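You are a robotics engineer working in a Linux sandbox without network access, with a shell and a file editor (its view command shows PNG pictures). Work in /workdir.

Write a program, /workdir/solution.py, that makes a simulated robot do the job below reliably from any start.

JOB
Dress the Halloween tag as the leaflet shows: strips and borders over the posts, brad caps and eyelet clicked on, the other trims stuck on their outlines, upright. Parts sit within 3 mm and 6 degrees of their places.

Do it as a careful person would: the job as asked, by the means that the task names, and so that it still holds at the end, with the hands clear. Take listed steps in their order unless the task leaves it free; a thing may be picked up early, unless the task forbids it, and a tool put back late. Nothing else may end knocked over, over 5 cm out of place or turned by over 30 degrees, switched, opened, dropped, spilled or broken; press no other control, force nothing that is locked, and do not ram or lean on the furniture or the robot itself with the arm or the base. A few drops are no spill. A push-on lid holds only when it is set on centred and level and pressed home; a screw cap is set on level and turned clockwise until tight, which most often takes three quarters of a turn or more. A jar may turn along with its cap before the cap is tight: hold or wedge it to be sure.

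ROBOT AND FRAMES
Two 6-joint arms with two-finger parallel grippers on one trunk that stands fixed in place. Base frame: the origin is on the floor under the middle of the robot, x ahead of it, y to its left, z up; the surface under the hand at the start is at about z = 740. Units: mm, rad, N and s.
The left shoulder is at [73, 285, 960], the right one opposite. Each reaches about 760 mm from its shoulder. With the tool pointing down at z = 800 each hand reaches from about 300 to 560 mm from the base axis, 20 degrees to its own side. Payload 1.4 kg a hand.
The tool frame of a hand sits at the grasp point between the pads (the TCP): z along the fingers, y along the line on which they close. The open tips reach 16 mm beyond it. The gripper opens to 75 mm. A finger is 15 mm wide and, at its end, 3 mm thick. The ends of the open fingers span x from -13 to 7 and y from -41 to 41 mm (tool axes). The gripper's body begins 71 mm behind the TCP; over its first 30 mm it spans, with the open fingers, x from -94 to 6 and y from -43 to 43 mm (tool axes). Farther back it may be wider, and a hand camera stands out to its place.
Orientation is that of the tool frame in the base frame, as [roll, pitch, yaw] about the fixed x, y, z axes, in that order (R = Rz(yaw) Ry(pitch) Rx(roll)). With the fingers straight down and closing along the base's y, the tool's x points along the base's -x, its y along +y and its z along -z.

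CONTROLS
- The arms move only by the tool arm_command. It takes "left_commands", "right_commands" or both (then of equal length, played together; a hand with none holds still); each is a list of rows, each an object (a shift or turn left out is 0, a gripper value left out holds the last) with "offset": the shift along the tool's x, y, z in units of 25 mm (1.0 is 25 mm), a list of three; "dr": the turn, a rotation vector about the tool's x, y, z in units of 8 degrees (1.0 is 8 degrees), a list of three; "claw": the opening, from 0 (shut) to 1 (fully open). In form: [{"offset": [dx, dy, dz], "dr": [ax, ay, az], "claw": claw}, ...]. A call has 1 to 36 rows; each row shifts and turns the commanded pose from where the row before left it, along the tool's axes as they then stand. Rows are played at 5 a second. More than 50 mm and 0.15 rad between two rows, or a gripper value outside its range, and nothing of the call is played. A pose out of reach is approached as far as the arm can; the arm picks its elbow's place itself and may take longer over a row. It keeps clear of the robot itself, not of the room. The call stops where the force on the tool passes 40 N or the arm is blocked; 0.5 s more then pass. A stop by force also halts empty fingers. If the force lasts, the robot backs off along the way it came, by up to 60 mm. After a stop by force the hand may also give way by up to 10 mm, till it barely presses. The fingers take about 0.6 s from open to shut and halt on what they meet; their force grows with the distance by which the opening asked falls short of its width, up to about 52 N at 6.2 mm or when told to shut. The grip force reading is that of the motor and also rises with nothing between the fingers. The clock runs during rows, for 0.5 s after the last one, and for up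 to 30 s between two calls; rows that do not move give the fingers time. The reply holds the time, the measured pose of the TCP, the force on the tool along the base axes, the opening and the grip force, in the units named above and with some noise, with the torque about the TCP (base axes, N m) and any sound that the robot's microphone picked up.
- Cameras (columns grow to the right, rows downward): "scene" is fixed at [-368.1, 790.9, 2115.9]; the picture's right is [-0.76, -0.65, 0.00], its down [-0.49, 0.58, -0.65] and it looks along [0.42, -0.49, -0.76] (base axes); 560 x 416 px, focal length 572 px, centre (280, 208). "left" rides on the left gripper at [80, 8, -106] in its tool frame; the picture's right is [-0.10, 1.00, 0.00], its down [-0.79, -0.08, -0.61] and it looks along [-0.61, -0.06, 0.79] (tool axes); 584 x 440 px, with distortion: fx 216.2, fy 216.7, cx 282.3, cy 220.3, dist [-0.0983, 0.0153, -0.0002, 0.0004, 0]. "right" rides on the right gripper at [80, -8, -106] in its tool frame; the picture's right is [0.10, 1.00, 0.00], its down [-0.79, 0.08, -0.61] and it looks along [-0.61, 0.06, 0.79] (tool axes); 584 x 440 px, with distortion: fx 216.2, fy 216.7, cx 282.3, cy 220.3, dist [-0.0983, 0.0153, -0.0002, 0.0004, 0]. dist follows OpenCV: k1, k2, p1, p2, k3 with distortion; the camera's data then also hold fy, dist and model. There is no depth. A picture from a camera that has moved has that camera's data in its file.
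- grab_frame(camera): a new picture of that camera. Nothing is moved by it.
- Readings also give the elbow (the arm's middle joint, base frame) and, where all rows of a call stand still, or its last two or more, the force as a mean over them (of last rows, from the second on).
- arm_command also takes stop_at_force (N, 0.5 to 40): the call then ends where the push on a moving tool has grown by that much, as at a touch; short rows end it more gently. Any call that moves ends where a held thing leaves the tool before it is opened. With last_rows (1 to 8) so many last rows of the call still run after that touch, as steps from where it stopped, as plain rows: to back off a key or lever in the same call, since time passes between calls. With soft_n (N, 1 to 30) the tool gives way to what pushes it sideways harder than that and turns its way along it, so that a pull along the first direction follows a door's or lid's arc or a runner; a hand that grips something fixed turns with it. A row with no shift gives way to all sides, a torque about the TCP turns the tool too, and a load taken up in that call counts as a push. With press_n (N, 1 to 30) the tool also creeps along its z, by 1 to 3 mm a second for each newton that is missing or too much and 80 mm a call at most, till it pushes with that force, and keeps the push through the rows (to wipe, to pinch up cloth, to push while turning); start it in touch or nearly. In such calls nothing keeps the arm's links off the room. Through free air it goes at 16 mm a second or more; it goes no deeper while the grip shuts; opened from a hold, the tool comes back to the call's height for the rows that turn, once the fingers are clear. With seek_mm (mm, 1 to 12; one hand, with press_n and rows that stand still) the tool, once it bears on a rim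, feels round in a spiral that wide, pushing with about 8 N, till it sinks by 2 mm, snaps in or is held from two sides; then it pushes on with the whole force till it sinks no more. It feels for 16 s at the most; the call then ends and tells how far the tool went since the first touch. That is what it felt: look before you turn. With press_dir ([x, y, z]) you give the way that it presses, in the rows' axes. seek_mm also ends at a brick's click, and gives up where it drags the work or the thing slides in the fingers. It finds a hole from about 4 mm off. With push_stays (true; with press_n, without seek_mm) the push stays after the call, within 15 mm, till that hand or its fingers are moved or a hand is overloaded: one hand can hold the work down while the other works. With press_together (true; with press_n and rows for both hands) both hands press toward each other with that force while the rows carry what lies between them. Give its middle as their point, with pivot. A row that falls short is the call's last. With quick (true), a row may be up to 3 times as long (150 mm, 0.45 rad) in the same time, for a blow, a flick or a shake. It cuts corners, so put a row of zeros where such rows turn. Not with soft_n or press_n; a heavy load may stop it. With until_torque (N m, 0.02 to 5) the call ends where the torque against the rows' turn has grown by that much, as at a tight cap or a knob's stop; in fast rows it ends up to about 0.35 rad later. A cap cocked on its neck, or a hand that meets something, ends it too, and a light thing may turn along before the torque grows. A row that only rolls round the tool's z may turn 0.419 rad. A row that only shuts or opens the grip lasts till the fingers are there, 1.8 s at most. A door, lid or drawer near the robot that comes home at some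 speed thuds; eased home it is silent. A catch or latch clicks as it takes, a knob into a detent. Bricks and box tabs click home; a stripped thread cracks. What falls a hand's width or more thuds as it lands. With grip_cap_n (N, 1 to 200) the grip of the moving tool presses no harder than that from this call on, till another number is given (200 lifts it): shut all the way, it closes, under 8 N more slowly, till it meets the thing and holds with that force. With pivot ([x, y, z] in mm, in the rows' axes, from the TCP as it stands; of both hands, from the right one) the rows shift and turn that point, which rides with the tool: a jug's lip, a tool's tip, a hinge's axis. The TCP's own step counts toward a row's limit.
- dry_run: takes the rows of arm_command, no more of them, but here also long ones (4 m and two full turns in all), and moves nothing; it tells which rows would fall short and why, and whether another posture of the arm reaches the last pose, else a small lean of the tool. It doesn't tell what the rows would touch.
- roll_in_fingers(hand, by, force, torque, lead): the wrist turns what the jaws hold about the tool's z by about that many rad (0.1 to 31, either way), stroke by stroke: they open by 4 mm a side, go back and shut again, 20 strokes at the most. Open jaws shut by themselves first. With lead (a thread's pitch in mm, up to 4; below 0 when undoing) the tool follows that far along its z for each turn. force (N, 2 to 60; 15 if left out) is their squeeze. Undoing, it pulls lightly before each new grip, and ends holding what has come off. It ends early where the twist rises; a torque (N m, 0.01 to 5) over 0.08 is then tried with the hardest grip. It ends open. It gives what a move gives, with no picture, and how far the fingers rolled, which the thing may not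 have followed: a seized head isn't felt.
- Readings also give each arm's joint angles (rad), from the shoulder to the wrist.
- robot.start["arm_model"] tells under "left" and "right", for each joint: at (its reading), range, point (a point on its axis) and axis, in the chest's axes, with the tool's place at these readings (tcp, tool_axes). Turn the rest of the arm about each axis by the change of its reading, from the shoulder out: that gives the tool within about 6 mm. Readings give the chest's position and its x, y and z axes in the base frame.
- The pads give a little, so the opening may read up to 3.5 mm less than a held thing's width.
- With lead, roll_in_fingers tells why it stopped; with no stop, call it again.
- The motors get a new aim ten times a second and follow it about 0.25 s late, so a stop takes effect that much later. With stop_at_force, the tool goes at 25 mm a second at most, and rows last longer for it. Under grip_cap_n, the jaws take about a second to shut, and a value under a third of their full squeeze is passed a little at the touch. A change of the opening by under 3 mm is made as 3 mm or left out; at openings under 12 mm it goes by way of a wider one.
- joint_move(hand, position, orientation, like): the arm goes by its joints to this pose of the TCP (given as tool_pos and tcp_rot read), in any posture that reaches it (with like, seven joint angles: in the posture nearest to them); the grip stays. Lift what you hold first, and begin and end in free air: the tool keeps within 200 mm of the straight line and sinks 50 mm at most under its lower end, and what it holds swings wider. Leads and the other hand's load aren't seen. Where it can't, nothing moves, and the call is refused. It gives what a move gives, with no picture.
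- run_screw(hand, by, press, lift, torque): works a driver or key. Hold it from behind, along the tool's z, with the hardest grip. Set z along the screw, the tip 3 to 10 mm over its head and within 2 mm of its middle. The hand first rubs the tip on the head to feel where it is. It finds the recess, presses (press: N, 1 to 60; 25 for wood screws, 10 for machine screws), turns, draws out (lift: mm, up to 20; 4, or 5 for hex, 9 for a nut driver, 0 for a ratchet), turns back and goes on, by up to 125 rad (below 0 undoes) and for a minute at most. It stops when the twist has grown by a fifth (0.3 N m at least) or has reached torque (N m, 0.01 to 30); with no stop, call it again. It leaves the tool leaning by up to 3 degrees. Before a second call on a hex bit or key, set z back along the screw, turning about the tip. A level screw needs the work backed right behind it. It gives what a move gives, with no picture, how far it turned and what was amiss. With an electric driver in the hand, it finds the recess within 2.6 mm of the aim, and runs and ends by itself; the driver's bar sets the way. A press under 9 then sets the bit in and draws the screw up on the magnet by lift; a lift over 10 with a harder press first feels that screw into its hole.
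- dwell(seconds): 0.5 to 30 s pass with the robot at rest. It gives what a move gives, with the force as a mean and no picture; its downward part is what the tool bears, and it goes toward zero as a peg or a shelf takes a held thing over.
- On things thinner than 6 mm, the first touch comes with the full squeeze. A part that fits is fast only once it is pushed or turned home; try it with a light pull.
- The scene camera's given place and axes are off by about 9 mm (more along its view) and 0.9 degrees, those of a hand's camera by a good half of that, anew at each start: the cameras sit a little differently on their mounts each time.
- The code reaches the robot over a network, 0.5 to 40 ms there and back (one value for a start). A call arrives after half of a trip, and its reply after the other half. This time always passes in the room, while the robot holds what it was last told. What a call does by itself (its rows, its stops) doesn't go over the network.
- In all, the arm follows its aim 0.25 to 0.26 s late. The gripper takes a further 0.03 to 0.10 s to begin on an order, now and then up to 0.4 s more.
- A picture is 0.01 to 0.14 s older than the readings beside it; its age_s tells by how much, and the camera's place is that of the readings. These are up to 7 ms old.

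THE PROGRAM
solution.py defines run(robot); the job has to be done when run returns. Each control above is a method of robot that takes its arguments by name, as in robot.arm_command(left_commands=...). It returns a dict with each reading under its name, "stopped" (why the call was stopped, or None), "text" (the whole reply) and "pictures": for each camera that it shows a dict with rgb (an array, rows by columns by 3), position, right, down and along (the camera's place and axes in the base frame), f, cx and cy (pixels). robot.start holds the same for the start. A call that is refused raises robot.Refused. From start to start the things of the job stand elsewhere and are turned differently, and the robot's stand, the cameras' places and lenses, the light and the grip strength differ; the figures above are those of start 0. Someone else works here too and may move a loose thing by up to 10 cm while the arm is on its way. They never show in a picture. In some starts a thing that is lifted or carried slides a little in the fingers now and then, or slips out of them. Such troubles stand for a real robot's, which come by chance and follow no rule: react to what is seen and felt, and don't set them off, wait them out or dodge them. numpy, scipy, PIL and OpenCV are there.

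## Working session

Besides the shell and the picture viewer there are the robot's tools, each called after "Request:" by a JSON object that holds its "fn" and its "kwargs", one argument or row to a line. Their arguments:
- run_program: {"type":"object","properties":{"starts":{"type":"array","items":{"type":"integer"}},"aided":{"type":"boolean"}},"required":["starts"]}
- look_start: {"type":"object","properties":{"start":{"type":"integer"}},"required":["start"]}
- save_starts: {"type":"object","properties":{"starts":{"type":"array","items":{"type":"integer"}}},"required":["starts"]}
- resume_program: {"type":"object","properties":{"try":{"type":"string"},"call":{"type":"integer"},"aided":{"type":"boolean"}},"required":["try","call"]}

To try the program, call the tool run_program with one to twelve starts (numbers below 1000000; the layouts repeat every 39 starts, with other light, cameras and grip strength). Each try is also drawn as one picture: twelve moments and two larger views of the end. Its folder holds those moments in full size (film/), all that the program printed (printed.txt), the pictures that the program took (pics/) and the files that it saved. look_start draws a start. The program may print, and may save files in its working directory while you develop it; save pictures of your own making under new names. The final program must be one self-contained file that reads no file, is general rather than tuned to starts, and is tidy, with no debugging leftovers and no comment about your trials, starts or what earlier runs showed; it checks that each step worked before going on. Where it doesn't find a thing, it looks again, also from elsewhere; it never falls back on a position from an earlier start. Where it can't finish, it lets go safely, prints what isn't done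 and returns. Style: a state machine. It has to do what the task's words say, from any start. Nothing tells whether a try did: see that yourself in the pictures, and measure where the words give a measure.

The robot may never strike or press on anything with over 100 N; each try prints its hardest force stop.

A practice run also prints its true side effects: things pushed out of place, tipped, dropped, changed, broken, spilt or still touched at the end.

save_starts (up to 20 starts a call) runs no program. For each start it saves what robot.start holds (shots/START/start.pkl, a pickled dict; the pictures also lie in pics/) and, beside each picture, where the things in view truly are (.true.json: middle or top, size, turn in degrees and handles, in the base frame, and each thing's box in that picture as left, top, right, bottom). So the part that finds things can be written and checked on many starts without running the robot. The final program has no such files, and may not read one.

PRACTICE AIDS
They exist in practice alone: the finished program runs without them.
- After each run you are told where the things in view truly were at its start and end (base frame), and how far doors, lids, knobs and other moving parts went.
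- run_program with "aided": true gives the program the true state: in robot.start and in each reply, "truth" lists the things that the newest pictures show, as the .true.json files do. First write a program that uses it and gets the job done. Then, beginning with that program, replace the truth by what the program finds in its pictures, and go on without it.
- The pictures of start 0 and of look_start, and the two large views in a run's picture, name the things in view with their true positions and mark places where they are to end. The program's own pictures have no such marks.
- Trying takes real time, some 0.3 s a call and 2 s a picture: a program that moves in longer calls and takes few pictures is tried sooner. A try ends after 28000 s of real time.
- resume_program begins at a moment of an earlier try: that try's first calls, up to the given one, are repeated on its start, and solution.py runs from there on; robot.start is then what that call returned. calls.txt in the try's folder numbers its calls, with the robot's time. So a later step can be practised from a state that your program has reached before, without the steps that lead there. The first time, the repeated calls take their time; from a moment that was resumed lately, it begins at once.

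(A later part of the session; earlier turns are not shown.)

```bash
cd /workdir && cat src/d_arm.py && cat src/f_bench.py
```

```text
# ---------------------------------------------------------------- one arm

JOINT_LOW = np.array([-2.583, -1.536, 0.035, -1.536, 0.035, -2.059])
JOINT_HIGH = np.array([3.019, 2.059, 3.054, 1.536, 3.107, 2.059])
UPPER_ARM, FOREARM, ELBOW_BEND, WRIST, TOOL = 264.0, 252.24, 0.2402, 74.0, np.array([44.0, 0.0, 166.3])
ELBOW_STEADY, ELBOW_LEAST = 0.8, 0.55                   # a straighter arm wavers, and cannot be steered
TRAIL = np.array([3, 13, 4.3, 2.6, 6, 4]) * 1e-3        # how far friction holds each joint behind its aim
DROOP = np.array([0, 3, 0, 0, 0, 0]) * 1e-3             # how far its weight takes it beyond
RELUCTANCE = np.array([50, 170, 50, 40, 40, 15])        # mm per rad: fine steering spares the stickiest joint
STIFFNESS = np.array([80, 80, 80, 10, 10, 10]) * 1e3    # N mm per rad
ROW_GRAIN = np.array([0.1] * 3 + [0.01 * DEG] * 3)      # the robot rounds each row to these steps
FULL_GAP, FREE_GRIP = 75.0, 200                         # the widest opening; the force that lifts the grip's limit
TAG_GUESS = (465.0, 30.0, 753.0)                        # the middle of the work area, in the base frame
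PLATE_FRONT, PLATE_LEVEL, PLATE_HALF = 163, 817, 42     # what the robot keeps clear round the plate that bears its arms
PLATE = Solid(prism(box(-200, PLATE_FRONT, -380, 380), 800, 850))   # the plate itself, which hides what lies close to it
FINGERTIP = np.array([(0, 0, TIP)])

# What the readings do not tell: one vector of errors, learnt from pictures of the tag.
OFFSET, PLAY, SAG, BASE, MOUNT = slice(0, 6), slice(6, 12), slice(12, 15), slice(15, 21), slice(21, 27)
ERROR_SIZES = np.r_[[0.04] * 6, [0.0015] * 6, [0.004] * 3, [80, 80, 10], [0.02, 0.02, 0.08], [3.5, 3.5, 6], [0.006] * 3]


def spin(axis, angle):
    c, s = math.cos(angle), math.sin(angle)
    return np.array([[[1, 0, 0], [0, c, -s], [0, s, c]], [[c, 0, s], [0, 1, 0], [-s, 0, c]],
                     [[c, -s, 0], [s, c, 0], [0, 0, 1]]][axis])


def tool_turn(yaw, tilt=0.0, roll=0.0):
    """Fingers down, then leant: tilt swings them away from the camera, roll lowers one of them."""
    return spin(2, yaw) @ spin(0, roll) @ spin(1, -tilt) @ np.diag([-1.0, 1.0, -1.0])


def links(sign, q):
    """The tool's pose in the base frame, and each joint's axis and a point on it."""
    turn = spin(2, sign * q[0])
    points, axes = [np.array([60.0, -300.0 * sign, 960.0])], [sign * EZ] + [turn[:, 1]] * 3
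    points.append(points[0] + 20 * turn[:, 0])
    for angle, link in zip(q[1:4], ((0, 0, UPPER_ARM), (-60, 0, 245), (0, 0, WRIST))):
        turn = turn @ spin(1, angle)
        points.append(points[-1] + turn @ link)
    axes.append(sign * turn[:, 0])
    turn = turn @ spin(0, sign * (q[4] - math.pi / 2)) @ spin(2, sign * q[5])
    return frame(points[-1] + turn @ TOOL, turn), np.array(axes + [sign * turn[:, 2]]), np.array(points + points[-1:])


def joints_of(sign, pose):
    """Joint angles for a tool pose in the base frame, or None when the arm is too short."""
    wrist = pose[:3, 3] - pose[:3, :3] @ TOOL - (60.0, -300.0 * sign, 960.0)
    heading = math.atan2(wrist[1], wrist[0])
    turn = spin(2, -heading) @ pose[:3, :3]
    pitch = (math.atan2(turn[0, 2], turn[2, 2]) + 1) % (2 * math.pi) - 1
    out, up = math.hypot(wrist[0], wrist[1]) - WRIST * math.sin(pitch) - 20, wrist[2] - WRIST * math.cos(pitch)
    bend = (out * out + up * up - UPPER_ARM ** 2 - FOREARM ** 2) / (2 * UPPER_ARM * FOREARM)
    if abs(bend) > 1:
        return None
    elbow = math.acos(bend)
    shoulder = math.atan2(out, up) - math.atan2(FOREARM * math.sin(elbow), UPPER_ARM + FOREARM * bend)
    return np.array([sign * heading, shoulder, elbow + ELBOW_BEND, pitch - shoulder - elbow - ELBOW_BEND,
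                     math.pi / 2 - sign * math.asin(np.clip(turn[1, 2], -1, 1)),
                     sign * math.atan2(turn[1, 0], turn[1, 1])])


def meets_plate(tool, margin):
    """Whether a hand with this pose in the base frame comes within the margin of the robot's plate."""
    hull = carry(tool, HAND_HULL)
    return ((hull[:, 0] < PLATE_FRONT + margin) & (abs(hull[:, 2] - PLATE_LEVEL) < PLATE_HALF)).any()


def weight_on_joints(q):
    """Rough gravity torque on shoulder, elbow and wrist, N m."""
    lean = np.sin(np.cumsum(q[1:4]) - (0, ELBOW_BEND, 0))
    return np.cumsum((lean * (8.5, 5.0, 1.0))[::-1])[::-1]


@functools.lru_cache(64)
def about_shoulder(sign, *six):
    hub = frame((60.0, -300.0 * sign, 960.0))
    return hub @ twist(np.array(six)) @ inv(hub)


def camera_given(picture):
    u, _, v = np.linalg.svd(np.array([picture["right"], picture["down"], picture["along"]]).T)
    return frame(picture["position"], u @ v)


class Setback(Exception):
    """Something has not gone as planned."""


class Arm:
    """Moves one hand to true poses in the tag's frame, and learns its own errors from what it sees."""

    def __init__(self, robot, side):
        self.robot, self.side, self.sign = robot, side, -1 if side == "left" else 1
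        self.q, self.lag = None, np.zeros(6)
        self.aim_known = self.parked = self.snapped = self.taught = False
        self.note(robot.start)
        self.aim, self.commanded = self.q, links(self.sign, self.q)[0]
        self.given_mount = inv(self.commanded) @ camera_given(robot.start["pictures"][side])
        self.start_over(inv(frame(TAG_GUESS)))

    def start_over(self, from_base):
        """Forget what was learnt, and begin from this guess of the base frame."""
        self.from_base, self.errors, self.cov = from_base, np.zeros(len(ERROR_SIZES)), np.diag(ERROR_SIZES ** 2)
        self.see_fingers(self.robot.start["pictures"][self.side], self.robot.start[self.side + "_finger_gap"])

    def note(self, reply):
        side = self.side
        self.reply = reply
        self.gap = reply[side + "_finger_gap"]
        self.snapped |= any(line.startswith("heard") and "snap" in line for line in reply.get("text", "").splitlines())
        self.moved_to(frame(reply[side + "_tool_pos"], Rotation.from_euler("xyz", reply[side + "_tcp_rot"]).as_matrix()))

    def moved_to(self, reading):
        """Take a new reading; the play of each joint is forgotten as it turns."""
        q = joints_of(self.sign, reading)
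        if q is None:
            q = np.delete(self.reply[self.side + "_joint angles"], 2)
        if self.q is not None:
            keep, turned = np.ones(len(self.errors)), abs(q - self.q)
            keep[PLAY] = np.exp(-turned / 0.3 - np.minimum(turned * 2, 0.01))
            self.lag *= math.exp(-turned.max() / 0.15)
            self.errors *= keep
            self.cov = self.cov * np.outer(keep, keep) + np.diag((1 - keep ** 2) * ERROR_SIZES ** 2)
        self.q = q

    def joint_errors(self, q, errors):
        return errors[OFFSET] + errors[PLAY] + np.r_[0, errors[SAG] * weight_on_joints(q), 0, 0]

    def base(self, errors=None):
        """The base frame as this arm finds it."""
        return self.from_base @ about_shoulder(self.sign, *(self.errors if errors is None else errors)[BASE])

    def pose_at(self, q, errors=None):
        errors = self.errors if errors is None else errors
        return self.base(errors) @ links(self.sign, q + self.joint_errors(q, errors))[0]

    def mount(self, errors=None):
        return self.given_mount @ twist((self.errors if errors is None else errors)[MOUNT])

    @property
    def pose(self):
        return self.pose_at(self.q)

    def joints_for(self, pose, margin=0.0):
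        """The readings at which the tool truly has this pose, or None where it is out of reach."""
        tool = inv(self.base()) @ pose
        q = joints_of(self.sign, tool)
        if q is None:
            return None
        q = q - self.joint_errors(q, self.errors)
        if (q < JOINT_LOW + margin).any() or (q > JOINT_HIGH - margin).any() or q[2] < ELBOW_LEAST - 0.15 + 2 * margin:
            return None
        if tool[0, 3] < 380 and (meets_plate(tool, 200 * margin - 12) or meets_plate(links(self.sign, q)[0], 200 * margin)):
            return None
        return q

    def rates(self, points, q):
        """How points that ride with the tool move with each joint: points by axes by joints."""
        tool, axes, pivots = links(self.sign, q)
        return np.cross(axes, carry(tool, points)[:, None] - pivots).transpose(0, 2, 1)

    def sees_past_plate(self, tool, point):
        """Whether the camera has a clear sight of a point when the tool has this pose."""
        eye, point = carry(inv(self.base()), np.array([(tool @ self.mount())[:3, 3], point]))
        return not PLATE.hides(eye, point[None], 12.0)[0]

    def blockers(self, tool):
        return hand_blockers(tool, self.gap) + [(PLATE, self.base())]

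    def camera(self, errors=None):
        return self.pose_at(self.q, errors) @ self.mount(errors)

    def doubt(self, place):
        """For a pose that follows from the errors: its rates of change with them, and its covariance."""
        back, steps = inv(place(self.errors)), ERROR_SIZES * 1e-3
        rate = np.array([untwist(back @ place(self.errors + step)) for step in np.diag(steps)]).T / steps
        return rate, rate @ self.cov @ rate.T + spread(0.1, 0.03)

    def learn(self, place, pose, cov):
        """Take in that such a pose has turned out to be this one, with this covariance."""
        rate, doubt = self.doubt(place)
        gain = self.cov @ rate.T @ np.linalg.inv(doubt)
        for _ in range(3):
            self.errors = self.errors + gain @ untwist(inv(place(self.errors)) @ pose)
        self.cov = self.cov - gain @ (doubt - cov) @ gain.T

    def snap(self):
        view = View(self.robot.grab_frame(camera=self.side)["pictures"][self.side])
        view.pose = self.camera()
        view.hand = self.blockers(self.pose)
        return view

    def see_fingers(self, picture, gap):
        """Learn how the camera sits on its mount from the open fingers in its picture."""
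        def place(errors):
            return inv(self.mount(errors))

        view, shape, doubt = View(picture), finger_shape(gap), self.doubt(place)[1]
        guess = place(self.errors)
        fit = max((view.fit(shape, guess, doubt, 14, frame(EZ * depth) @ guess) for depth in (0, -7, 7)),
                  key=lambda fit: fit.score)
        if fit.score > 0.45:
            self.learn(place, fit.pose, fit.cov)

    def see_tag(self, view, search=False, learn=True):
        """Correct the view's pose, and the errors, by the tag in the picture."""
        def place(errors):
            return inv(self.camera(errors))

        doubt = self.doubt(place)[1]
        reach = np.clip(2 + 2 * math.sqrt(doubt[:3, :3].trace()), 4, 10)
        starts = [None]
        if search:
            starts += [view.fit(TAG_BODY, pose, spread(15, 4), 10).pose for z in (0, 22, -22)
                       for pose in view.scan(TAG_BODY, np.zeros(2), search, z, np.arange(-15, 16, 3) * DEG, 3.0)]
        fit = max((view.fit(TAG, np.eye(4), doubt, reach if start is None else 4, start) for start in starts),
                  key=lambda fit: fit.count)
        if fit.score < (0.56 if search else 0.48) or fit.count < (150 if search else 40):
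            return None
        correction = inv(fit.pose)
        if learn:
            self.learn(place, inv(correction @ view.pose), fit.cov)
        view.pose = correction @ view.pose
        view.hand = self.blockers(view.pose @ inv(self.mount()))
        return fit

    def rows_to(self, goals, gap=None):
        """Rows through these joint aims, as finely as the robot takes them, and the pose that they lead to."""
        rows, pose = [], self.commanded
        for q in goals:
            step = untwist(inv(pose) @ links(self.sign, q)[0])
            step = np.round(step / ROW_GRAIN) * ROW_GRAIN
            rows.append({"offset": (step[:3] / 25).tolist(), "dr": (step[3:] / (8 * DEG)).tolist()})
            pose = pose @ twist(step)
        if gap is not None:
            rows[0]["claw"] = float(np.clip(gap / FULL_GAP, 0, 1))
        return rows, pose

    def allows(self, goals, gap):
        """Whether the robot itself would let the arm go through these joint angles."""
        rows = self.rows_to(goals[::-1 - len(goals) // 36][::-1], gap)[0]
        try:
            return "every row is in reach" in self.robot.dry_run(**{self.side + "_commands": rows})["text"]
        except self.robot.Refused:
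            return False

    def play(self, aims, gap=None, **options):
        """Send the arm through these joint aims, in steps that keep within a row's limits."""
        steps, self.parked = [], False
        for start, end in zip((self.aim, *aims), aims):
            whole = untwist(inv(links(self.sign, start)[0]) @ links(self.sign, end)[0])
            count = int(max(norm(whole[:3]) / 42, norm(whole[3:]) / 0.128, abs(end - start).max() / 0.16)) + 1
            steps += list(np.linspace(start, end, count + 1)[1:])
        while steps:
            (rows, commanded), aim, steps = self.rows_to(steps[:36], gap), steps[:36][-1], steps[36:]
            self.note(self.robot.arm_command(**{self.side + "_commands": rows}, **options))
            self.aim, self.commanded = aim, commanded
            if self.reply["stopped"]:
                self.aim, self.commanded, self.aim_known = self.q, links(self.sign, self.q)[0], False
                raise Setback(self.reply["stopped"])

    def renew_aim(self):
        """At the start and after a stop, tell the robot the aim in full.  For free air only."""
        if not self.aim_known:
            with contextlib.suppress(self.robot.Refused):
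                self.note(self.robot.joint_move(hand=self.side, position=self.commanded[:3, 3].tolist(),
                                                orientation=Rotation.from_matrix(self.commanded[:3, :3]).as_euler("xyz").tolist()))
                self.aim_known = not self.reply["stopped"]

    def follow(self, goals, gap=None, rest=0):
        """Go through these joint angles, each joint aiming ahead by what its friction costs."""
        path = np.array([self.q, *goals])
        index = np.arange(len(path))
        ahead = path[np.minimum(index + 2, index[-1])] - path[np.maximum(index - 2, 0)]
        aims = path - DROOP + self.lag + TRAIL * np.clip(ahead / 3e-3, -1, 1)
        self.play([*aims, *[aims[-1]] * rest], gap)

    def glide(self, *poses, pitch=2.5, gap=None, rest=0):
        """Go straight from pose to pose, so many mm a row, as far as they are in reach."""
        goals = []
        for start, end in zip((self.pose, *poses), poses):
            count = int(max(norm(end[:3, 3] - start[:3, 3]) / pitch, norm(rotvec(inv(start) @ end)) / 0.06)) + 1
            goals += [self.joints_for(blend(start, end, (k + 1) / count)) for k in range(count)]
        self.follow([q for q in goals if q is not None] or [self.q], gap, rest)

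    def miss(self, pose, points):
        """How far points of the tool are from where this pose puts them: sideways and in height."""
        apart = carry(self.pose, points) - carry(pose, points)
        return np.linalg.norm(apart[:, :2], axis=1).max(), abs(apart[:, 2]).max()

    def steer(self, pose, points=FINGERTIP, sideways=1.0, height=1.0, tries=4):
        """Correct the pose in small steps until these points of the tool are close enough."""
        points = np.r_[points, points.mean(0) + 10 * np.r_[np.eye(3), -np.eye(3)]]
        for _ in range(tries):
            if (np.array(self.miss(pose, points[:-6])) < (sideways, height)).all():
                return
            wanted = (carry(pose, points) - carry(self.pose, points)).ravel()
            rates = (self.base()[:3, :3] @ self.rates(points, self.q)).reshape(-1, 6)
            step = np.linalg.solve(rates.T @ rates + np.diag(RELUCTANCE ** 2) * len(points), rates.T @ wanted)
            goal = self.q + step
            self.follow([goal])
            self.lag = np.clip(self.lag + 0.35 * (goal - self.q), -TRAIL / 2, TRAIL / 2)

    def settle(self, pose, points, sideways, height):
        """Steer, then take the lead off the aim, so that the hand stays where it is."""
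        for _ in range(3):
            self.steer(pose, points, sideways, height)
            self.play([self.q])
            if (np.array(self.miss(pose, points)) < (sideways + 0.5, height + 0.7)).all():
                return

    def push(self, point, forces):
        """Press down at this point of the tool with each force in turn: the soft joints are the spring."""
        give = -self.rates(np.array([point]), self.q)[0, 2] / STIFFNESS
        self.play([self.q + give * force for force in forces])

    def grip(self, gap, force=None):
        options = {} if force is None else {"grip_cap_n": force}
        self.play([self.aim] * (1 if gap or force == FREE_GRIP else 3), gap, **options)


# ---------------------------------------------------------------- what lies where

STANDS = [(STRIP, 0, 105), (STRIP, 0, -105), (PUMPKINS, 100, 230), (BONES, 35, 230), (CAT, -40, 230), (BAT, -124, 230),
          (POISON, 95, -190), (VENOM, 95, -270)]
NEAR_SIGHT, SIGHT, FAR_SIGHT = 170.0, 240.0, 330.0     # how far a round part is seen well, cannot be missed, can still be told
FULL_VOTE = 0.4
PALE_FIXTURES = [corners for corners in FIXTURES if corners[:, 2].max() == STAND_Z] + [LEAFLET, FLOOR]


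def tipped(degrees, heading=0.0):
    """The turn that leans a part's axis so far toward this heading."""
    return rot(EZ * heading) @ rot(EY * degrees * DEG)


def lean_of(pose):
    return math.acos(np.clip(pose[2, 2], -1, 1))


# How a round part may rest: its lean in degrees, the headings to try, whether it is propped on something,
# and the handicap of that guess.
RESTS = [(CAP, 0, 1, False, 0), (CAP, 180, 1, False, 0), (CAP, 90, 12, False, 0.08),
         (EYELET, 92, 24, False, 0), (EYELET, 120, 12, True, 0.12), (EYELET, 65, 12, True, 0.15),
         (EYELET, 0, 1, False, 0.2), (EYELET, 180, 1, False, 0.2),
         *((kind, *rest) for kind in ROSETTES
           for rest in ((0, 1, False, 0), (25, 8, True, 0.06), (180, 1, False, 0.12), (90, 8, False, 0.12)))]
# The levels on which a flat part may rest, and whether it is propped.
FLAT_RESTS = [(STAND_Z, False), (0, False), (BOARD_Z, False), (TABLE_Z, False), (-1, True)]
ON_POSTS = [(6, True), (POST_HEIGHT, True)]


def sighted(eye, point, height):
    """Where the line of sight through a point has this height."""
    return eye + (point - eye) * (eye[2] - height) / (eye[2] - point[2])


def levels_along(ground, eye, point, above):
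    """The levels on which a thing may lie whose middle, so far above them, is on this line of sight."""
    def near(level):
        return set(np.round(ground.height(sighted(eye, point, level + above)[:2] + ring(3, 4))).tolist())

    met = {level for level in set.union(*map(near, (TABLE_Z, BOARD_Z, STAND_Z))) if level < 15}
    return [level for level in met if level in near(level)] or sorted(met)[:1]


def settled(ground, eye, kind, pose):
    """A propped part, slid along the line of sight to where it just touches the ground."""
    steps = np.arange(-12.0, 12.5)
    shifts = steps[:, None] * unit(pose[:3, 3] - eye)
    gaps = ground.over(carry(pose, kind.filling) + shifts[:, None])
    return shifted(pose, shifts[np.argmin(abs(gaps) + 0.15 * abs(steps))])


def is_propped(pose):
    return 4 < (lean_of(pose) / DEG) % 90 < 86


def level_spread(pose, mm, degrees, yaw=0.0):
    """Covariance of a pose in its own axes, from its scatter along and about level axes with this yaw."""
    own = np.kron(np.eye(2), pose[:3, :3].T @ rot(EZ * yaw))
    return own @ spread(mm, degrees) @ own.T


def resting_doubt(pose, sideways, propped, yaw=15.0):
    """Covariance of a thing that lies level or else is propped on something."""
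    height, lean = (3.0, 20.0) if propped else (0.3, 0.5)
    return level_spread(pose, (sideways, sideways, height), (lean, lean, yaw))


@dataclass(eq=False)
class Item:
    """One part of the kit, where it was last seen."""
    kind: Kind
    pose: np.ndarray
    distance: float = math.inf                      # from how far
    placed: bool = False
    votes: dict = field(default_factory=dict)       # what speaks for each kind and lean that it may have

    @property
    def middle(self):
        return carry(self.pose, self.kind.middle)

    def corners(self):
        return [carry(self.pose, body.corners) for body in self.kind.bodies]

    def off_sight(self, eye, point):
        """How far it lies beside the line of sight through a point."""
        return norm(np.cross(self.middle - eye, unit(point - eye)))


class Bench:
    """The parts that have been found, kept up to date from each picture."""

    def __init__(self):
        self.items = []
        self.failed = collections.defaultdict(list)     # for each kind, the poses of the tool that did not work

    def loose(self, kind):
        return [item for item in self.items if item.kind is kind and not item.placed]

    def alike(self, kind):
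        """The loose parts that one of this kind may have been taken for."""
        return [item for item in self.items if kind.round and item.kind.round and item.kind.hue == kind.hue and not item.placed]

    def bodies(self, but=None):
        return FIXTURES + [corners for item in self.items if item is not but for corners in item.corners()]

    def blockers(self, but=None, flat_too=True):
        return [(body, item.pose) for item in self.items if item is not but and (flat_too or item.kind.round)
                for body in item.kind.bodies]

    def used_up(self, kind):
        return sum(item.placed for item in self.items if item.kind is kind) == (len(POSTS) if kind is CAP else 1)

    def ground(self, but=None):
        """The heights of what may bear a loose part."""
        flats = [corners for item in self.items if item is not but and not item.kind.round for corners in item.corners()]
        return Relief([corners for corners in FIXTURES if corners[:, 2].max() < POST_HEIGHT] + flats)

    def explanations(self, view, ground, hue, point):
        """For each kind and lean of round part that explains a patch of this hue: how well, and its pose."""
        eye, guesses, results = view.pose[:3, 3], [], {}
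        pale = PALE_FIXTURES + [corners for item in self.items if not item.kind.round for corners in item.corners()]
        for level in levels_along(ground, eye, point, 7):
            portrait = Portrait(view, sighted(eye, point, level + 7), hue, pale)
            for kind, lean, count, propped, handicap in RESTS:
                if kind.hue == hue and portrait.share_seen > 0.85 and not self.used_up(kind):
                    turns = [tipped(lean, 2 * math.pi * k / count) for k in range(count)]
                    share, middle, turn = max(((*portrait.match(kind, turn), turn) for turn in turns), key=first)
                    middle = sighted(eye, middle, level + ((kind.middle - kind.corners) @ turn[2]).max())
                    guesses.append((share - handicap, kind, lean, frame(middle - turn @ kind.middle, turn), propped))
        for merit, kind, lean, guess, propped in guesses:
            if merit > max(0.3, max(map(first, guesses)) - 0.3):
                fit = view.fit(kind.shape, guess, resting_doubt(guess, 2.0, propped), view.reach(guess, 2.0))
                pose = settled(ground, eye, kind, fit.pose) if propped else fit.pose
                merit += 0.5 * fit.score
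                if (kind, lean) == (CAP, 180):
                    merit += 4 * np.clip(view.hollow(pose) - 0.12, -0.05, 0.12) * (fit.score > 0.35)
                if fit.score > 0.3 and merit > 0.85:
                    sunk = ground.over(carry(pose, 0.4 * kind.middle + 0.6 * kind.filling)) < 0
                    results[kind, lean] = max((merit - 0.15 * sunk, pose), results.get((kind, lean), (0,)), key=first)
        return results

    def identify(self, view, ground, hue, point, earlier):
        """The round part that best explains a patch, weighed with the votes of earlier pictures; or None."""
        eye, results = view.pose[:3, 3], self.explanations(view, ground, hue, point)
        if not results:
            return None
        best, pose = max(results.values(), key=first)
        weight = min(1.0, (NEAR_SIGHT / norm(pose[:3, 3] - eye)) ** 2)
        votes = collections.Counter({rest: vote * 0.7 ** weight for rest, vote in earlier.items()})
        votes.update({rest: weight * max(0.0, FULL_VOTE + merit - best) for rest, (merit, _) in results.items()})
        kind, _ = rest = max(results, key=votes.get)
        return Item(kind, results[rest][1], norm(results[rest][1][:3, 3] - eye), votes=votes)

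    def notice(self, view):
        """Take in the round parts that a picture shows anew or from nearer, and forget those that are gone."""
        eye, ground = view.pose[:3, 3], self.ground()
        known = {hue: [corners for item in self.items if item.kind.hue == hue and (item.placed or not item.kind.round)
                       for corners in item.corners()] + [LEAFLET, FLOOR] + POST_BODIES * (hue == GOLD_HUE) for hue in HUES}
        view.heed([])
        patches = view.patches(known)
        for item in [item for item in self.items if item.kind.round and not item.placed]:
            distance = norm(item.middle - eye)
            if distance < min(SIGHT, 1.2 * item.distance) and self.in_view(view, item):
                if not any(hue == item.kind.hue and item.off_sight(eye, point) < 12 for hue, point in patches):
                    self.items.remove(item)
        for hue, point in patches:
            same = [item for item in self.items if item.kind.round and item.kind.hue == hue and item.off_sight(eye, point) < 12]
            old = min(same, key=lambda item: item.off_sight(eye, point), default=None)
            if old is None and norm(point - eye) < FAR_SIGHT or old and not old.placed and norm(old.middle - eye) < old.distance:
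                view.heed(self.blockers(but=old, flat_too=False))
                new = self.identify(view, ground, hue, point, old.votes if old else {})
                if new:
                    self.enter(new, old)

    def enter(self, new, old=None):
        """Note a sighting; it stands for any loose part that was thought to be in that spot."""
        twins = [item for item in self.items if item.kind.round and norm(item.middle - new.middle) < 11]
        old = old or next(iter(twins), None)
        if old is None:
            self.items.append(new)
        elif not old.placed:
            old.kind, old.pose, old.distance, old.votes = new.kind, new.pose, new.distance, new.votes
            self.items = [item for item in self.items if item is old or item.placed or item not in twins]

    def in_view(self, view, item):
        view.heed(self.blockers(but=item))
        return view.sees(item.middle + at_height(ring(8, 6), 3), 2.0).all()

    def fit(self, view, item, cov, slack):
        """Fit a part that is within the slack of where it is thought to be; a small one's size tells nothing of its distance."""
        view.heed(self.blockers(but=item))
        fit = view.best_fit(item.kind.shape, item.pose, cov, view.reach(item.pose, slack))
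        if item.kind.radius < 25:
            sight, turn = unit(carry(fit.pose, item.kind.middle) - view.pose[:3, 3]), item.pose[:3, :3]
            weight = turn @ np.linalg.solve(cov[:3, :3], sight @ turn)
            fit.pose = shifted(fit.pose, sight * (weight @ (item.pose - fit.pose)[:3, 3]) / (weight @ sight))
        return fit

    def seek(self, view, item, centre):
        """The pose of a flat part that lies anyhow around this point, or None."""
        kind, eye, ground, results = item.kind, view.pose[:3, 3], self.ground(but=item), []
        view.heed(self.blockers(but=item))
        step = min(3.0 / kind.radius, 0.15)
        count = int(math.pi / step / (2 if kind in TWO_FACED else 1))
        guesses = [(item.pose, is_propped(item.pose))]
        for found in view.scan(kind.shape, centre, 115, -1.0, yaw_of(item.pose) + np.arange(-count, count + 1) * step):
            for level, propped in FLAT_RESTS + ON_POSTS * bool(kind.tips < 0 and abs(found[1, 3]) < 80):
                top = sighted(eye, found[:3, 3] + EZ * kind.height, level + kind.height)
                guesses.append((flat(*top[:2], level, yaw_of(found)), propped))
        for guess, propped in guesses:
            if abs(ground.over(carry(guess, kind.filling * 0.9))) < (12 if propped else 1.6):
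                fit = view.fit(kind.shape, guess, resting_doubt(guess, 3.0, propped, 4.0), view.reach(guess, 3.0))
                if fit.sure:
                    pose = settled(ground, eye, kind, fit.pose) if propped and kind.radius < 50 else fit.pose
                    results.append((fit.count * fit.score * (0.85 if propped else 1.0), pose))
        return max(results, key=first)[1] if results else None

    def confirm(self, view, item):
        """Find a part anew in a picture that was aimed at it; tell whether it is there."""
        item.distance = math.inf
        self.notice(view)
        if not item.kind.round:
            pose = self.seek(view, item, item.pose[:3, 3])
            item.pose = item.pose if pose is None else pose
            return pose is not None
        return item in self.items and item.distance < math.inf
```

```bash
cd /workdir && cat dev/trace.py; ls dev; grep -v "steer\|SLOW" runs/050_start562/trace.txt | tail -70 | cut -c1-220
```

```text
# ---- development wrapper
import os,re,sys,time,pickle,builtins,traceback
np.set_printoptions(precision=1,suppress=True,linewidth=220)
LOGF=open('trace.txt','w'); VIEWS=[]; SUM=[]; T0=time.time(); CTX={}
def log(*a): builtins.print(*a,file=LOGF,flush=True)
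def print(*a): log('!!',*a); SUM.append(' '.join(map(str,a))[:150])
def ytr(T):
    y=T[:3,1]; roll=math.asin(y[2]); yaw=math.atan2(-y[0],y[1]); M=(spin(2,yaw)@spin(0,roll)).T@T[:3,:3]; return '%d/%d/%d'%(round(yaw/DEG),round(math.atan2(M[0,2],-M[2,2])/DEG),round(roll/DEG))
def six(T): return untwist(T)*(1,1,1,57.3,57.3,57.3)
class Robo:
    def __init__(s,r): s.r=r; s.start=r.start; s.Refused=r.Refused; s.n=0; s.t=0; s.truth=None
    def __getattr__(s,name):
        def call(**k):
            if time.time()-T0>LIMIT: raise TimeoutError
            s.n+=1; t=time.time(); r=getattr(s.r,name)(**k)
            if r.get('truth') and name=='grab_frame': s.truth=r['truth']
            if name in('arm_command','joint_move'):
                dt=r['t']-s.t; s.t=r['t']; h=[l for l in r['text'].splitlines() if l.startswith('heard')]
                if h or r['stopped']: log('   call',s.n,h,r['stopped'])
                if time.time()-t>25*dt+20: log('   SLOW call',s.n,'%.0f s for %.1f'%(time.time()-t,dt))
            if name=='dry_run' and 'every row is in reach' not in r['text']: log('   dry',r['text'][:300])
            return r
        return call
def wrap(cls,name,after):
    f=getattr(cls,name)
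    def g(s,*a,**k):
        r=f(s,*a,**k); after(s,r,*a,**k); return r
    setattr(cls,name,g)
def truth_of(job,item):
    if not job.robot.truth or 'org' not in CTX: return ''
    T=[(norm(np.array(t['centre'])-CTX['org']-item.middle),t) for t in job.robot.truth if t['name'].split()[-1]==item.kind.name.split()[-1]]
    if not T: return ''
    t=min(T,key=first)[1]; mid=EZ*(11 if item.kind is EYELET else item.kind.height/2)
    return 'TRUE-est %s yaw %d tilt %d'%(np.array(t['centre'])-CTX['org']-carry(item.pose,mid),t['yaw'],t['tilt'])
def after_look(job,view,*a,**k):
    VIEWS.append(dict(n=job.robot.n,side=job.arm.side,state=CTX['state'],pose=view.pose.copy(),focal=view.focal,centre=view.centre,dist=view.dist,mount=job.arm.mount(),gap=job.arm.gap,tool=job.arm.pose,anchored=view.anchored,q=job.arm.q.copy(),errors=job.arm.errors.copy(),from_base=job.arm.from_base,given_mount=job.arm.given_mount,learn=(a[0] if a else k.get('learn',True)),
        items=[(i.kind.name,i.pose.copy(),i.placed) for i in job.bench.items],held=job.hold and job.item.kind.name,fits=[]))
    log('   look #%d %s tag=%s tool %s %s'%(job.robot.n,job.arm.side[0],CTX.get('tag'),job.arm.pose[:3,3],ytr(job.arm.pose)))
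wrap(Job,'look',after_look)
_st=Arm.see_tag
def see_tag(s,view,*a,**k):
    before=view.pose@inv(s.mount()); f=_st(s,view,*a,**k); d=carry(view.pose@inv(s.mount()),(0,0,TIP))-carry(before,(0,0,TIP))
    CTX['tag']=f and '%.2f/%d d%s'%(f.score,f.count,d); return f
Arm.see_tag=see_tag
def after_fit(b,f,view,item,cov,slack):
    if VIEWS: VIEWS[-1]['fits'].append((item.kind.name,f.pose.copy(),f.score,f.count))
    log('     fit %s %.2f/%.2f/%d moved %s -> %s lean %.1f yaw %.1f'%(item.kind.name,f.score,f.weakest,f.count,f.pose[:3,3]-item.pose[:3,3],f.pose[:3,3],lean_of(f.pose)/DEG,yaw_of(f.pose)/DEG))
wrap(Bench,'fit',after_fit)
wrap(Bench,'confirm',lambda b,r,view,item:log('     confirm',r,item.kind.name,item.pose[:3,3],'lean %.0f yaw %.0f'%(lean_of(item.pose)/DEG,(math.atan2(item.pose[1,2],item.pose[0,2]) if item.kind.round else yaw_of(item.pose))/DEG),truth_of(CTX['job'],item)))
wrap(Job,'see_hold',lambda j,r,*a,**k:log('     hold',r,six(j.hold.pose)[:3],'anchors',carry(j.item.pose,j.item.kind.anchors)[:2].ravel(),'gap',j.arm.gap,truth_of(j,j.item)))
wrap(Job,'fault',lambda j,r,view,place:log('     fault',place.kind.name,r and round(r,2),truth_of(j,place.item or j.item)))
_steer=Arm.steer
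def steer(s,pose,points=FINGERTIP,*a):
    n=s.robot.n; m=s.miss(pose,points); _steer(s,pose,points,*a); log('     steer %d: %s -> %s'%(s.robot.n-n,np.array(m),np.array(s.miss(pose,points))))
Arm.steer=steer
def state_wrap(name):
    f=getattr(Job,name)
    def g(j):
        CTX['state']=name; CTX['job']=j; x=''
        if name=='approach': p=j.plan; x='%s %s at %s %s gap %.0f cost %.1f to %s %s'%(j.item.kind.name,p.arm.side,p.pick.tool[:3,3],ytr(p.pick.tool),p.pick.gap,p.cost,p.place.fix.name,p.place.pose[:3,3])
        if name in('seat','lay'): x='goal %s %s open %.0f'%(j.goal[:3,3],ytr(j.goal@inv(j.hold.pose)),j.opening)
        if name=='choose': x=' '.join('%s(%d,%d,%d)'%(i.kind.name[:3],*i.pose[:2,3],lean_of(i.pose)/DEG) for i in j.bench.items if i.kind.round and not i.placed); x=x*(x!=CTX.get('x')); CTX['x']=x or CTX.get('x')
        log('[%d t%.0f r%.0f c%.0f] %s %s'%(j.robot.n,j.robot.t,time.time()-T0,time.process_time(),name.upper(),x)); return f(j)
    setattr(Job,name,g)
MOVES=[]
_play=Arm.play
def play(s,aims,gap=None,**k):
    d=dict(n=s.robot.n,side=s.side,q0=s.q.copy(),aim0=s.aim.copy(),aims=np.array(aims),state=CTX.get('state'),gap=s.gap,t0=s.robot.t); MOVES.append(d); t=time.time()
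    try: _play(s,aims,gap,**k)
    finally: d.update(q1=s.q.copy(),real=time.time()-t,t1=s.robot.t,force=s.reply[s.side+'_force'],stopped=s.reply.get('stopped'))
Arm.play=play
_choose=Job.choose
def choose(j):
    todo=[p for p in j.places if p.item is None]
    if todo and todo[0].tries>=DEVTRIES:
        print('DEV skip',todo[0].kind.name); j.places.remove(todo[0]); SKIPPED.append(todo[0].kind.name)
    return _choose(j)
Job.choose=choose; SKIPPED=[]; DEVTRIES=9
for st in State:
    if st is not State.DONE: state_wrap(st.name.lower())
LIMIT=5200
def run(robot):
    m=re.search(r'start(\d+)',os.getcwd()); sys.path.insert(0,'/workdir/tools')
    if m and robot.start.get('truth'):
        from lay import ORG
        CTX['org']=ORG[int(m.group(1))%39]
    job=Job(Robo(robot)); CTX['start']=int(m.group(1)) if m else 0
    if 'setup' in globals(): setup(job,CTX['start'])
    try: job.run()
    except TimeoutError: SUM.insert(0,'TIMEOUT')
    except Exception: log(traceback.format_exc()); SUM.append(traceback.format_exc()[-600:])
    finally:
        pickle.dump(VIEWS,open('views.pkl','wb')); pickle.dump(MOVES,open('moves.pkl','wb'))
        builtins.print('\n'.join([k+(' x%d'%SUM.count(k))*(SUM.count(k)>1) for k in dict.fromkeys(SUM)][:10])); builtins.print('calls %d sim %.0f real %.0f cpu %.0f'%(job.robot.n,job.robot.t,time.time()-T0,time.process_time()),'tries',[p.tries for p in job.places])
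e10.py
e11.py
e12.py
e13.py
e14.py
e15.py
e16.py
e17.py
e18.py
e2.py
e3.py
e4.py
e5.py
e6.py
e7.py
e8.py
e9.py
p9.py
state.py
trace.py
x1.py
x2.py
x3.py
x4.py
x5.py
x6.py
x7.py
xlib.py
     fit eyelet 0.52/0.55/24 moved [ 0.1 -0.1  0.6] -> [104.4  -2.5  22.4] lean 10.4 yaw -0.1
     fit eyelet 0.60/0.65/28 moved [ 0.1 -0.   0.7] -> [104.4  -2.4  22.5] lean 10.7 yaw -0.1
     hold True [ 4.9 -0.1 15.3] anchors [103.6  -2.5  18. ] gap 16.8 
[224 t298 r446 c25] SEAT goal [104.8   0.    0.5] 0/48/-1 open 29
   look #229 r tag=0.80/176 d[-0.4  0.6 -0.6] tool [95.6  0.3 19.2] 0/48/-1
     fit eyelet 0.44/0.58/16 moved [-0.  -0.1 -0.1] -> [103.7  -0.    5.1] lean 10.1 yaw 0.0
     fit eyelet 0.54/0.55/21 moved [-0.   0.1  0.2] -> [103.7   0.1   5.5] lean 6.2 yaw -0.0
     hold True [ 4.8 -0.  15.2] anchors [103.2   0.2   1. ] gap 16.8 
   look #232 r tag=0.83/166 d[-0.4  1.5  0.6] tool [99.3  1.8 19.1] 0/45/-1
     fit eyelet 0.60/0.55/25 moved [-0.  -0.1 -0.1] -> [106.2   2.8   5.6] lean 9.2 yaw -0.0
     fit eyelet 0.63/0.60/26 moved [-0.1  0.1 -0.2] -> [106.1   3.    5.5] lean 10.2 yaw 0.0
     hold True [ 4.8 -0.1 15.2] anchors [105.5   2.9   1.1] gap 16.8 
   look #234 r tag=0.83/166 d[0.1 0.5 0.5] tool [98.7  2.6 19. ] 0/45/-1
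     fit eyelet 0.47/0.58/19 moved [-0.1 -0.1 -0.4] -> [105.9   2.5   4.8] lean 9.5 yaw -0.2
     fit eyelet 0.57/0.57/23 moved [-0.1 -0.  -0.6] -> [105.9   2.6   4.7] lean 12.2 yaw -0.2
     hold True [ 5.2 -0.2 15.4] anchors [105.2   2.6   0.4] gap 16.8 
   look #238 r tag=0.85/184 d[-0.6  1.3 -0.6] tool [97.3  2.8 20.1] 1/44/-2
     fit eyelet 0.49/0.49/20 moved [ 0.  -0.   0.1] -> [104.3   2.2   5.5] lean 9.8 yaw 0.4
     fit eyelet 0.60/0.57/24 moved [-0.   0.1  0.2] -> [104.3   2.4   5.6] lean 11.7 yaw 0.4
     hold True [ 5.1 -0.2 15.3] anchors [103.6   2.2   1.1] gap 16.8 
   look #241 r tag=0.80/163 d[-0.2  0.6  0.9] tool [97.7  0.9 18.4] 0/44/-2
     fit eyelet 0.50/0.48/20 moved [0.1 0.1 0.2] -> [104.6   1.    5. ] lean 9.8 yaw 0.1
     fit eyelet 0.55/0.51/22 moved [-0.1  0.2  0.3] -> [104.5   1.1   5. ] lean 10.7 yaw 0.1
     hold True [ 4.9 -0.1 15.2] anchors [103.8   1.    0.5] gap 16.8 
   look #243 r tag=0.83/170 d[ 0.1 -0.3  0.8] tool [97.2  1.5 18.4] 1/44/-2
     fit eyelet 0.51/0.51/21 moved [-0.  -0.  -0.1] -> [104.4   0.7   4.8] lean 9.9 yaw 0.1
     fit eyelet 0.57/0.51/23 moved [-0.1 -0.  -0.3] -> [104.3   0.7   4.6] lean 12.8 yaw 0.1
     hold True [ 4.9 -0.1 15.2] anchors [103.6   0.7   0.4] gap 16.8 
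   look #250 r tag=0.85/182 d[-0.2  0.3 -0.1] tool [99.3  0.8 22.1] 0/44/-2
     fit eyelet 0.57/0.58/26 moved [ 0.  -0.   0.1] -> [106.4   0.3   7.9] lean 10.0 yaw -0.2
     fit eyelet 0.61/0.65/28 moved [-0.   0.1  0.1] -> [106.4   0.4   7.9] lean 12.1 yaw -0.1
     hold True [ 4.8 -0.1 15.2] anchors [105.6   0.3   3.4] gap 16.8 
   look #257 r tag=0.85/170 d[ 0.3 -0.5  0.9] tool [99.5  0.5 17.2] 0/44/-1
     fit eyelet 0.44/0.37/17 moved [-0.   0.  -0.1] -> [107.   -0.3   3.7] lean 9.7 yaw -0.2
     fit eyelet 0.56/0.41/22 moved [-0.1  0.2 -0.1] -> [106.8  -0.2   3.8] lean 10.7 yaw -0.3
     hold True [ 5.   0.1 15.1] anchors [106.   -0.1  -0.7] gap 16.8 
   look #259 r tag=0.81/168 d[ 0.6 -1.8  1. ] tool [98.2  2.1 16.9] 0/44/-1
     fit eyelet 0.58/0.44/22 moved [-0.  -0.2 -0.1] -> [105.8  -0.1   3.5] lean 10.8 yaw -0.3
     fit eyelet 0.61/0.44/23 moved [ 0.1 -0.2 -0.2] -> [105.9  -0.1   3.4] lean 11.6 yaw -0.3
     hold True [ 5.1 -0.1 15.2] anchors [104.9  -0.1  -0.9] gap 16.8 
[259 t330 r507 c26] CLICK 
   call 261 [] stopped in row 10 (right hand): the arm was blocked (hand on something outside); the commanded pose is now the measured one
[261 t337 r531 c26] RELEASE 
!! The eyelet has not clicked; taking it anew where it stands.
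[264 t341 r539 c26] CHOOSE bra(-199,72,179) bra(-203,-73,0) bra(-41,-194,0) ora(20,-170,0) gre(2,-283,24) bra(123,-136,0) pur(20,-232,0) eye(104,0,0)
[264 t341 r539 c26] APPROACH eyelet right at [99.2 -2.8 17.7] 30/44/0 gap 32 cost 5.4 to CLICK [104.   0.   0.]
   look #268 r tag=0.85/254 d[-0.7  0.1  0.2] tool [89.3 -7.6 44.4] 30/35/0
     fit eyelet 0.28/0.26/13 moved [-1.5  0.9 -0. ] -> [102.5   0.9   1.5] lean 0.0 yaw -0.1
     fault eyelet None 
     confirm True brad cap [103.5   0.9  -0. ] lean 0 yaw -37 
!! The eyelet is not where it was.
[268 t346 r546 c27] CHOOSE bra(-199,72,179) bra(-203,-73,0) bra(-41,-194,0) ora(20,-170,0) gre(2,-283,24) bra(122,-137,0) pur(20,-232,0) bra(103,0,0)
!! No eyelet is in sight; looking again.
   look #271 r tag=0.87/247 d[0.5 1.2 0.7] tool [-184.1   42.2   50. ] 109/-10/-1
     confirm True brad cap [-199.9   72.5   -1. ] lean 180 yaw 109 
   look #274 r tag=0.86/297 d[-0.7  1.8  0.4] tool [-199.  -106.7   49.4] 92/-10/0
     confirm True brad cap [-203.7  -74.2  -13. ] lean 0 yaw -8 
   look #277 r tag=None tool [ -52.9 -227.3   50.5] 66/-10/0
     confirm True brad cap [ -39.9 -191.4    2.8] lean 90 yaw -127 
   look #280 r tag=0.84/264 d[-0.7  0.6 -0.9] tool [  82.1 -174.7   48.8] 40/35/0
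     confirm True brad cap [ 123.5 -137.9   -5. ] lean 0 yaw 73 
   look #284 r tag=0.86/372 d[ 0.4 -0.8  0.2] tool [ 71.9 -45.3  47. ] 53/35/0
     confirm True brad cap [101.5   7.   -0. ] lean 0 yaw 153 
[284 t365 r572 c29] CHOOSE bra(-199,72,179) bra(-203,-74,0) bra(-39,-191,90) ora(19,-171,0) gre(2,-282,19) bra(122,-137,0) pur(19,-230,0) bra(101,6,0)
!! DEV skip eyelet
[284 t365 r572 c29] INSPECT 
   look #287 r tag=0.90/308 d[-0.3 -0.8 -0.5] tool [-86.9 -23.9  48.4] 30/5/0
   look #290 r tag=0.87/387 d[-0.5  2.1  0.7] tool [-16.8 -22.3  48.7] 26/20/0
[290 t370 r579 c29] FINISH 
!! The tag is dressed.
```

```bash
cd /workdir && cat tools/d7.py; for r in runs/04[89]_* runs/050_*; do awk -v R=$r '/APPROACH/{k=$6} /SEAT goal/{g=$0} /hold /{h=$0} /CLICK $/{ if(k=="eyelet"){print R, substr(g,index(g,"SEAT")), "|", substr(h,index(h,"anchors")); f=1} } /call [0-9]+ \[/{ if(f){print "      ",substr($0,1,110)} } /CHOOSE/{f=0}' $r/trace.txt; done | cut -c1-170 | head -90; grep -n "EYELET" src/b_kit.py
```

```text
from rp import *
import re,os
for d in sorted(glob.glob('/workdir/runs/05[0-9]*')):
    if not os.path.exists(d+'/moves.pkl'): continue
    M=pickle.load(open(d+'/moves.pkl','rb')); L=open(d+'/trace.txt').read().splitlines(); kind=None
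    heard={int(l.split()[1]) for l in L if l.startswith('   call') and 'snap' in l}
    for i,l in enumerate(L):
        m=re.match(r'\[(\d+) .*?\] (\w+) ?(.*)',l)
        if not m: continue
        if m.group(2)=='APPROACH': kind=m.group(3).split()[0]
        if m.group(2)=='SEAT': goal=m.group(3)[-22:]
        if m.group(2)=='CLICK':
            n=int(m.group(1)); P=[x for x in M if x['state']=='click' and n<=x['n']<n+3]
            if not P or (kind!='eyelet' and len(P)==1): continue
            sg=-1 if P[0]['side']=='left' else 1; a=carry(links(sg,P[0]['q0'])[0],(0,0,12))
            print(d[-12:],kind,goal,' | '.join('%.1f,%.1f%s'%(norm((carry(links(sg,x['q1'])[0],(0,0,12))-a)[:2]),(carry(links(sg,x['q1'])[0],(0,0,12))-a)[2],' SNAP'*(x['n']+1 in heard)) for x in P))
runs/049_start548 SEAT goal [104.4   0.4  -0. ] 45/50/0 open 25 | anchors [103.6  -0.   -1.1] gap 16.4 
          call 419 [] stopped in row 11 (right hand): the arm was blocked; the commanded pose is now the measured one
runs/049_start548 SEAT goal [104.4   0.4  -0. ] 45/50/0 open 25 | anchors [103.6  -0.   -1.1] gap 16.4 
          call 443 [] stopped in row 10 (left hand): the arm was blocked (hand on something outside); the commanded p
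runs/049_start548 SEAT goal [104.4   0.4  -0. ] 45/50/0 open 25 | anchors [103.6  -0.   -1.1] gap 16.4 
          call 468 ['heard: snap'] None
runs/049_start553 SEAT goal [104.4   0.4  -0. ] 45/50/0 open 25 | anchors [104.1   0.6  -1.4] gap 16.8 
          call 405 [] stopped in row 11 (right hand): the arm was blocked; the commanded pose is now the measured one
runs/049_start553 SEAT goal [104.4   0.4  -0. ] 45/50/0 open 25 | anchors [104.1   0.6  -1.4] gap 16.8 
          call 421 ['heard: snap'] None
runs/049_start555 SEAT goal [104.4   0.4   0.2] 45/50/0 open 29 | anchors [104.8   1.4  -1.4] gap 16.5 
          call 484 [] stopped in row 11 (right hand): the arm was blocked; the commanded pose is now the measured one
runs/049_start560 SEAT goal [104.6  -0.6   0.1] -45/49/0 open 25 | anchors [103.6   0.3  -1. ] gap 16.5 
          call 412 ['heard: snap'] stopped in row 11 (left hand): the arm was blocked; the commanded pose is now the 
runs/049_start561 SEAT goal [104.4   0.4   0.4] 45/50/1 open 25 | anchors [103.1  -1.1  -0.8] gap 16.3 
          call 329 [] stopped in row 11 (right hand): the arm was blocked; the commanded pose is now the measured one
runs/049_start561 SEAT goal [104.4   0.4   0.4] 45/50/1 open 25 | anchors [103.1  -1.1  -0.8] gap 16.3 
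          call 355 ['heard: snap'] None
runs/049_start563 SEAT goal [104.6  -0.6  -0. ] -45/48/1 open 25 | anchors [103.3   0.7  -1. ] gap 16.6 
runs/049_start563 SEAT goal [104.6  -0.6  -0. ] -45/48/1 open 25 | anchors [103.3   0.7  -1. ] gap 16.6 
          call 395 ['heard: snap'] None
runs/049_start565 SEAT goal [104.6   0.6  -0. ] 45/48/1 open 25 | anchors [104.    0.4  -1.5] gap 16.4 
runs/049_start565 SEAT goal [104.6   0.6  -0. ] 45/48/1 open 25 | anchors [104.    0.4  -1.5] gap 16.4 
          call 344 ['heard: snap'] None
runs/049_start569 SEAT goal [104.8   0.   -0.1] 0/48/0 open 29 | anchors [103.7  -0.3  -1. ] gap 16.3 
          call 379 [] stopped in row 11 (right hand): the arm was blocked; the commanded pose is now the measured one
runs/049_start569 SEAT goal [104.8   0.   -0.1] 0/48/0 open 29 | anchors [103.7  -0.3  -1. ] gap 16.3 
          call 408 ['heard: snap'] None
runs/049_start571 SEAT goal [104.8   0.   -0.1] 0/47/-1 open 29 | anchors [103.3  -0.1  -1.1] gap 16.5 
          call 547 [] stopped in row 11 (right hand): the arm was blocked; the commanded pose is now the measured one
runs/049_start581 SEAT goal [104.4  -0.4   1.9] -45/53/-1 open 25 | anchors [103.1   1.1  -2. ] gap 16.9 
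          call 406 ['heard: snap'] None
runs/050_start549 SEAT goal [104.4  -0.4   0.3] -45/50/0 open 25 | anchors [104.   -0.2  -1.2] gap 16.4 
          call 237 ['heard: snap'] None
runs/050_start550 SEAT goal [104.4  -0.4   1.8] -45/51/0 open 25 | anchors [103.4   0.8  -2.6] gap 16.3 
          call 290 ['heard: snap'] stopped in row 11 (left hand): the arm was blocked (hand on something outside); th
runs/050_start555 SEAT goal [104.6   0.6  -0.1] 45/49/0 open 25 | anchors [103.6   0.9  -1.3] gap 16.4 
          call 237 ['heard: snap'] None
runs/050_start558 SEAT goal [104.6  -0.6   0.9] -45/49/1 open 25 | anchors [104.1  -0.1  -1.3] gap 16.5 
          call 236 ['heard: snap'] stopped in row 10 (left hand): the arm was blocked (hand on something outside); th
runs/050_start562 SEAT goal [104.8   0.    0.5] 0/48/-1 open 29 | anchors [104.9  -0.1  -0.9] gap 16.8 
          call 261 [] stopped in row 10 (right hand): the arm was blocked (hand on something outside); the commanded 
runs/050_start566 SEAT goal [104.6  -0.6   0.7] -45/50/0 open 25 | anchors [103.2   0.5  -1.3] gap 16.4 
          call 220 ['heard: snap'] None
runs/050_start571 SEAT goal [104.6   0.6  -0.1] 45/49/0 open 25 | anchors [104.2   0.2  -0.8] gap 16.5 
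          call 300 ['heard: snap'] None
runs/050_start588 SEAT goal [104.6  -0.6   0.1] -45/49/2 open 25 | anchors [103.7   0.5  -1.4] gap 16.4 
          call 229 ['heard: snap'] None
runs/050_start589 SEAT goal [104.4  -0.4   1.9] -45/53/1 open 29 | anchors [103.6  -0.5  -2.3] gap 16.5 
          call 240 [] stopped in row 10 (left hand): the arm was blocked (hand on something outside); the commanded p
runs/050_start594 SEAT goal [104.4   0.4  -0. ] 45/50/0 open 25 | anchors [103.9   0.2  -1.2] gap 16.5 
          call 255 ['heard: snap'] None
runs/050_start601 SEAT goal [104.4   0.4   1.9] 45/51/1 open 29 | anchors [103.8  -0.3  -0.9] gap 16.4 
          call 400 ['heard: snap'] None
runs/050_start610 SEAT goal [104.4   0.4   1.6] 45/52/0 open 29 | anchors [104.6   0.7  -1.2] gap 16.4 
          call 283 ['heard: snap'] None
90:POSTS, POST_HEIGHT, EYELET_HOLE = pairs(76, 50, 76, -50, -100, 50, -100, -50), 11.5, (104, 0)
186:CAP, EYELET = cap_kind(), eyelet_kind()
```

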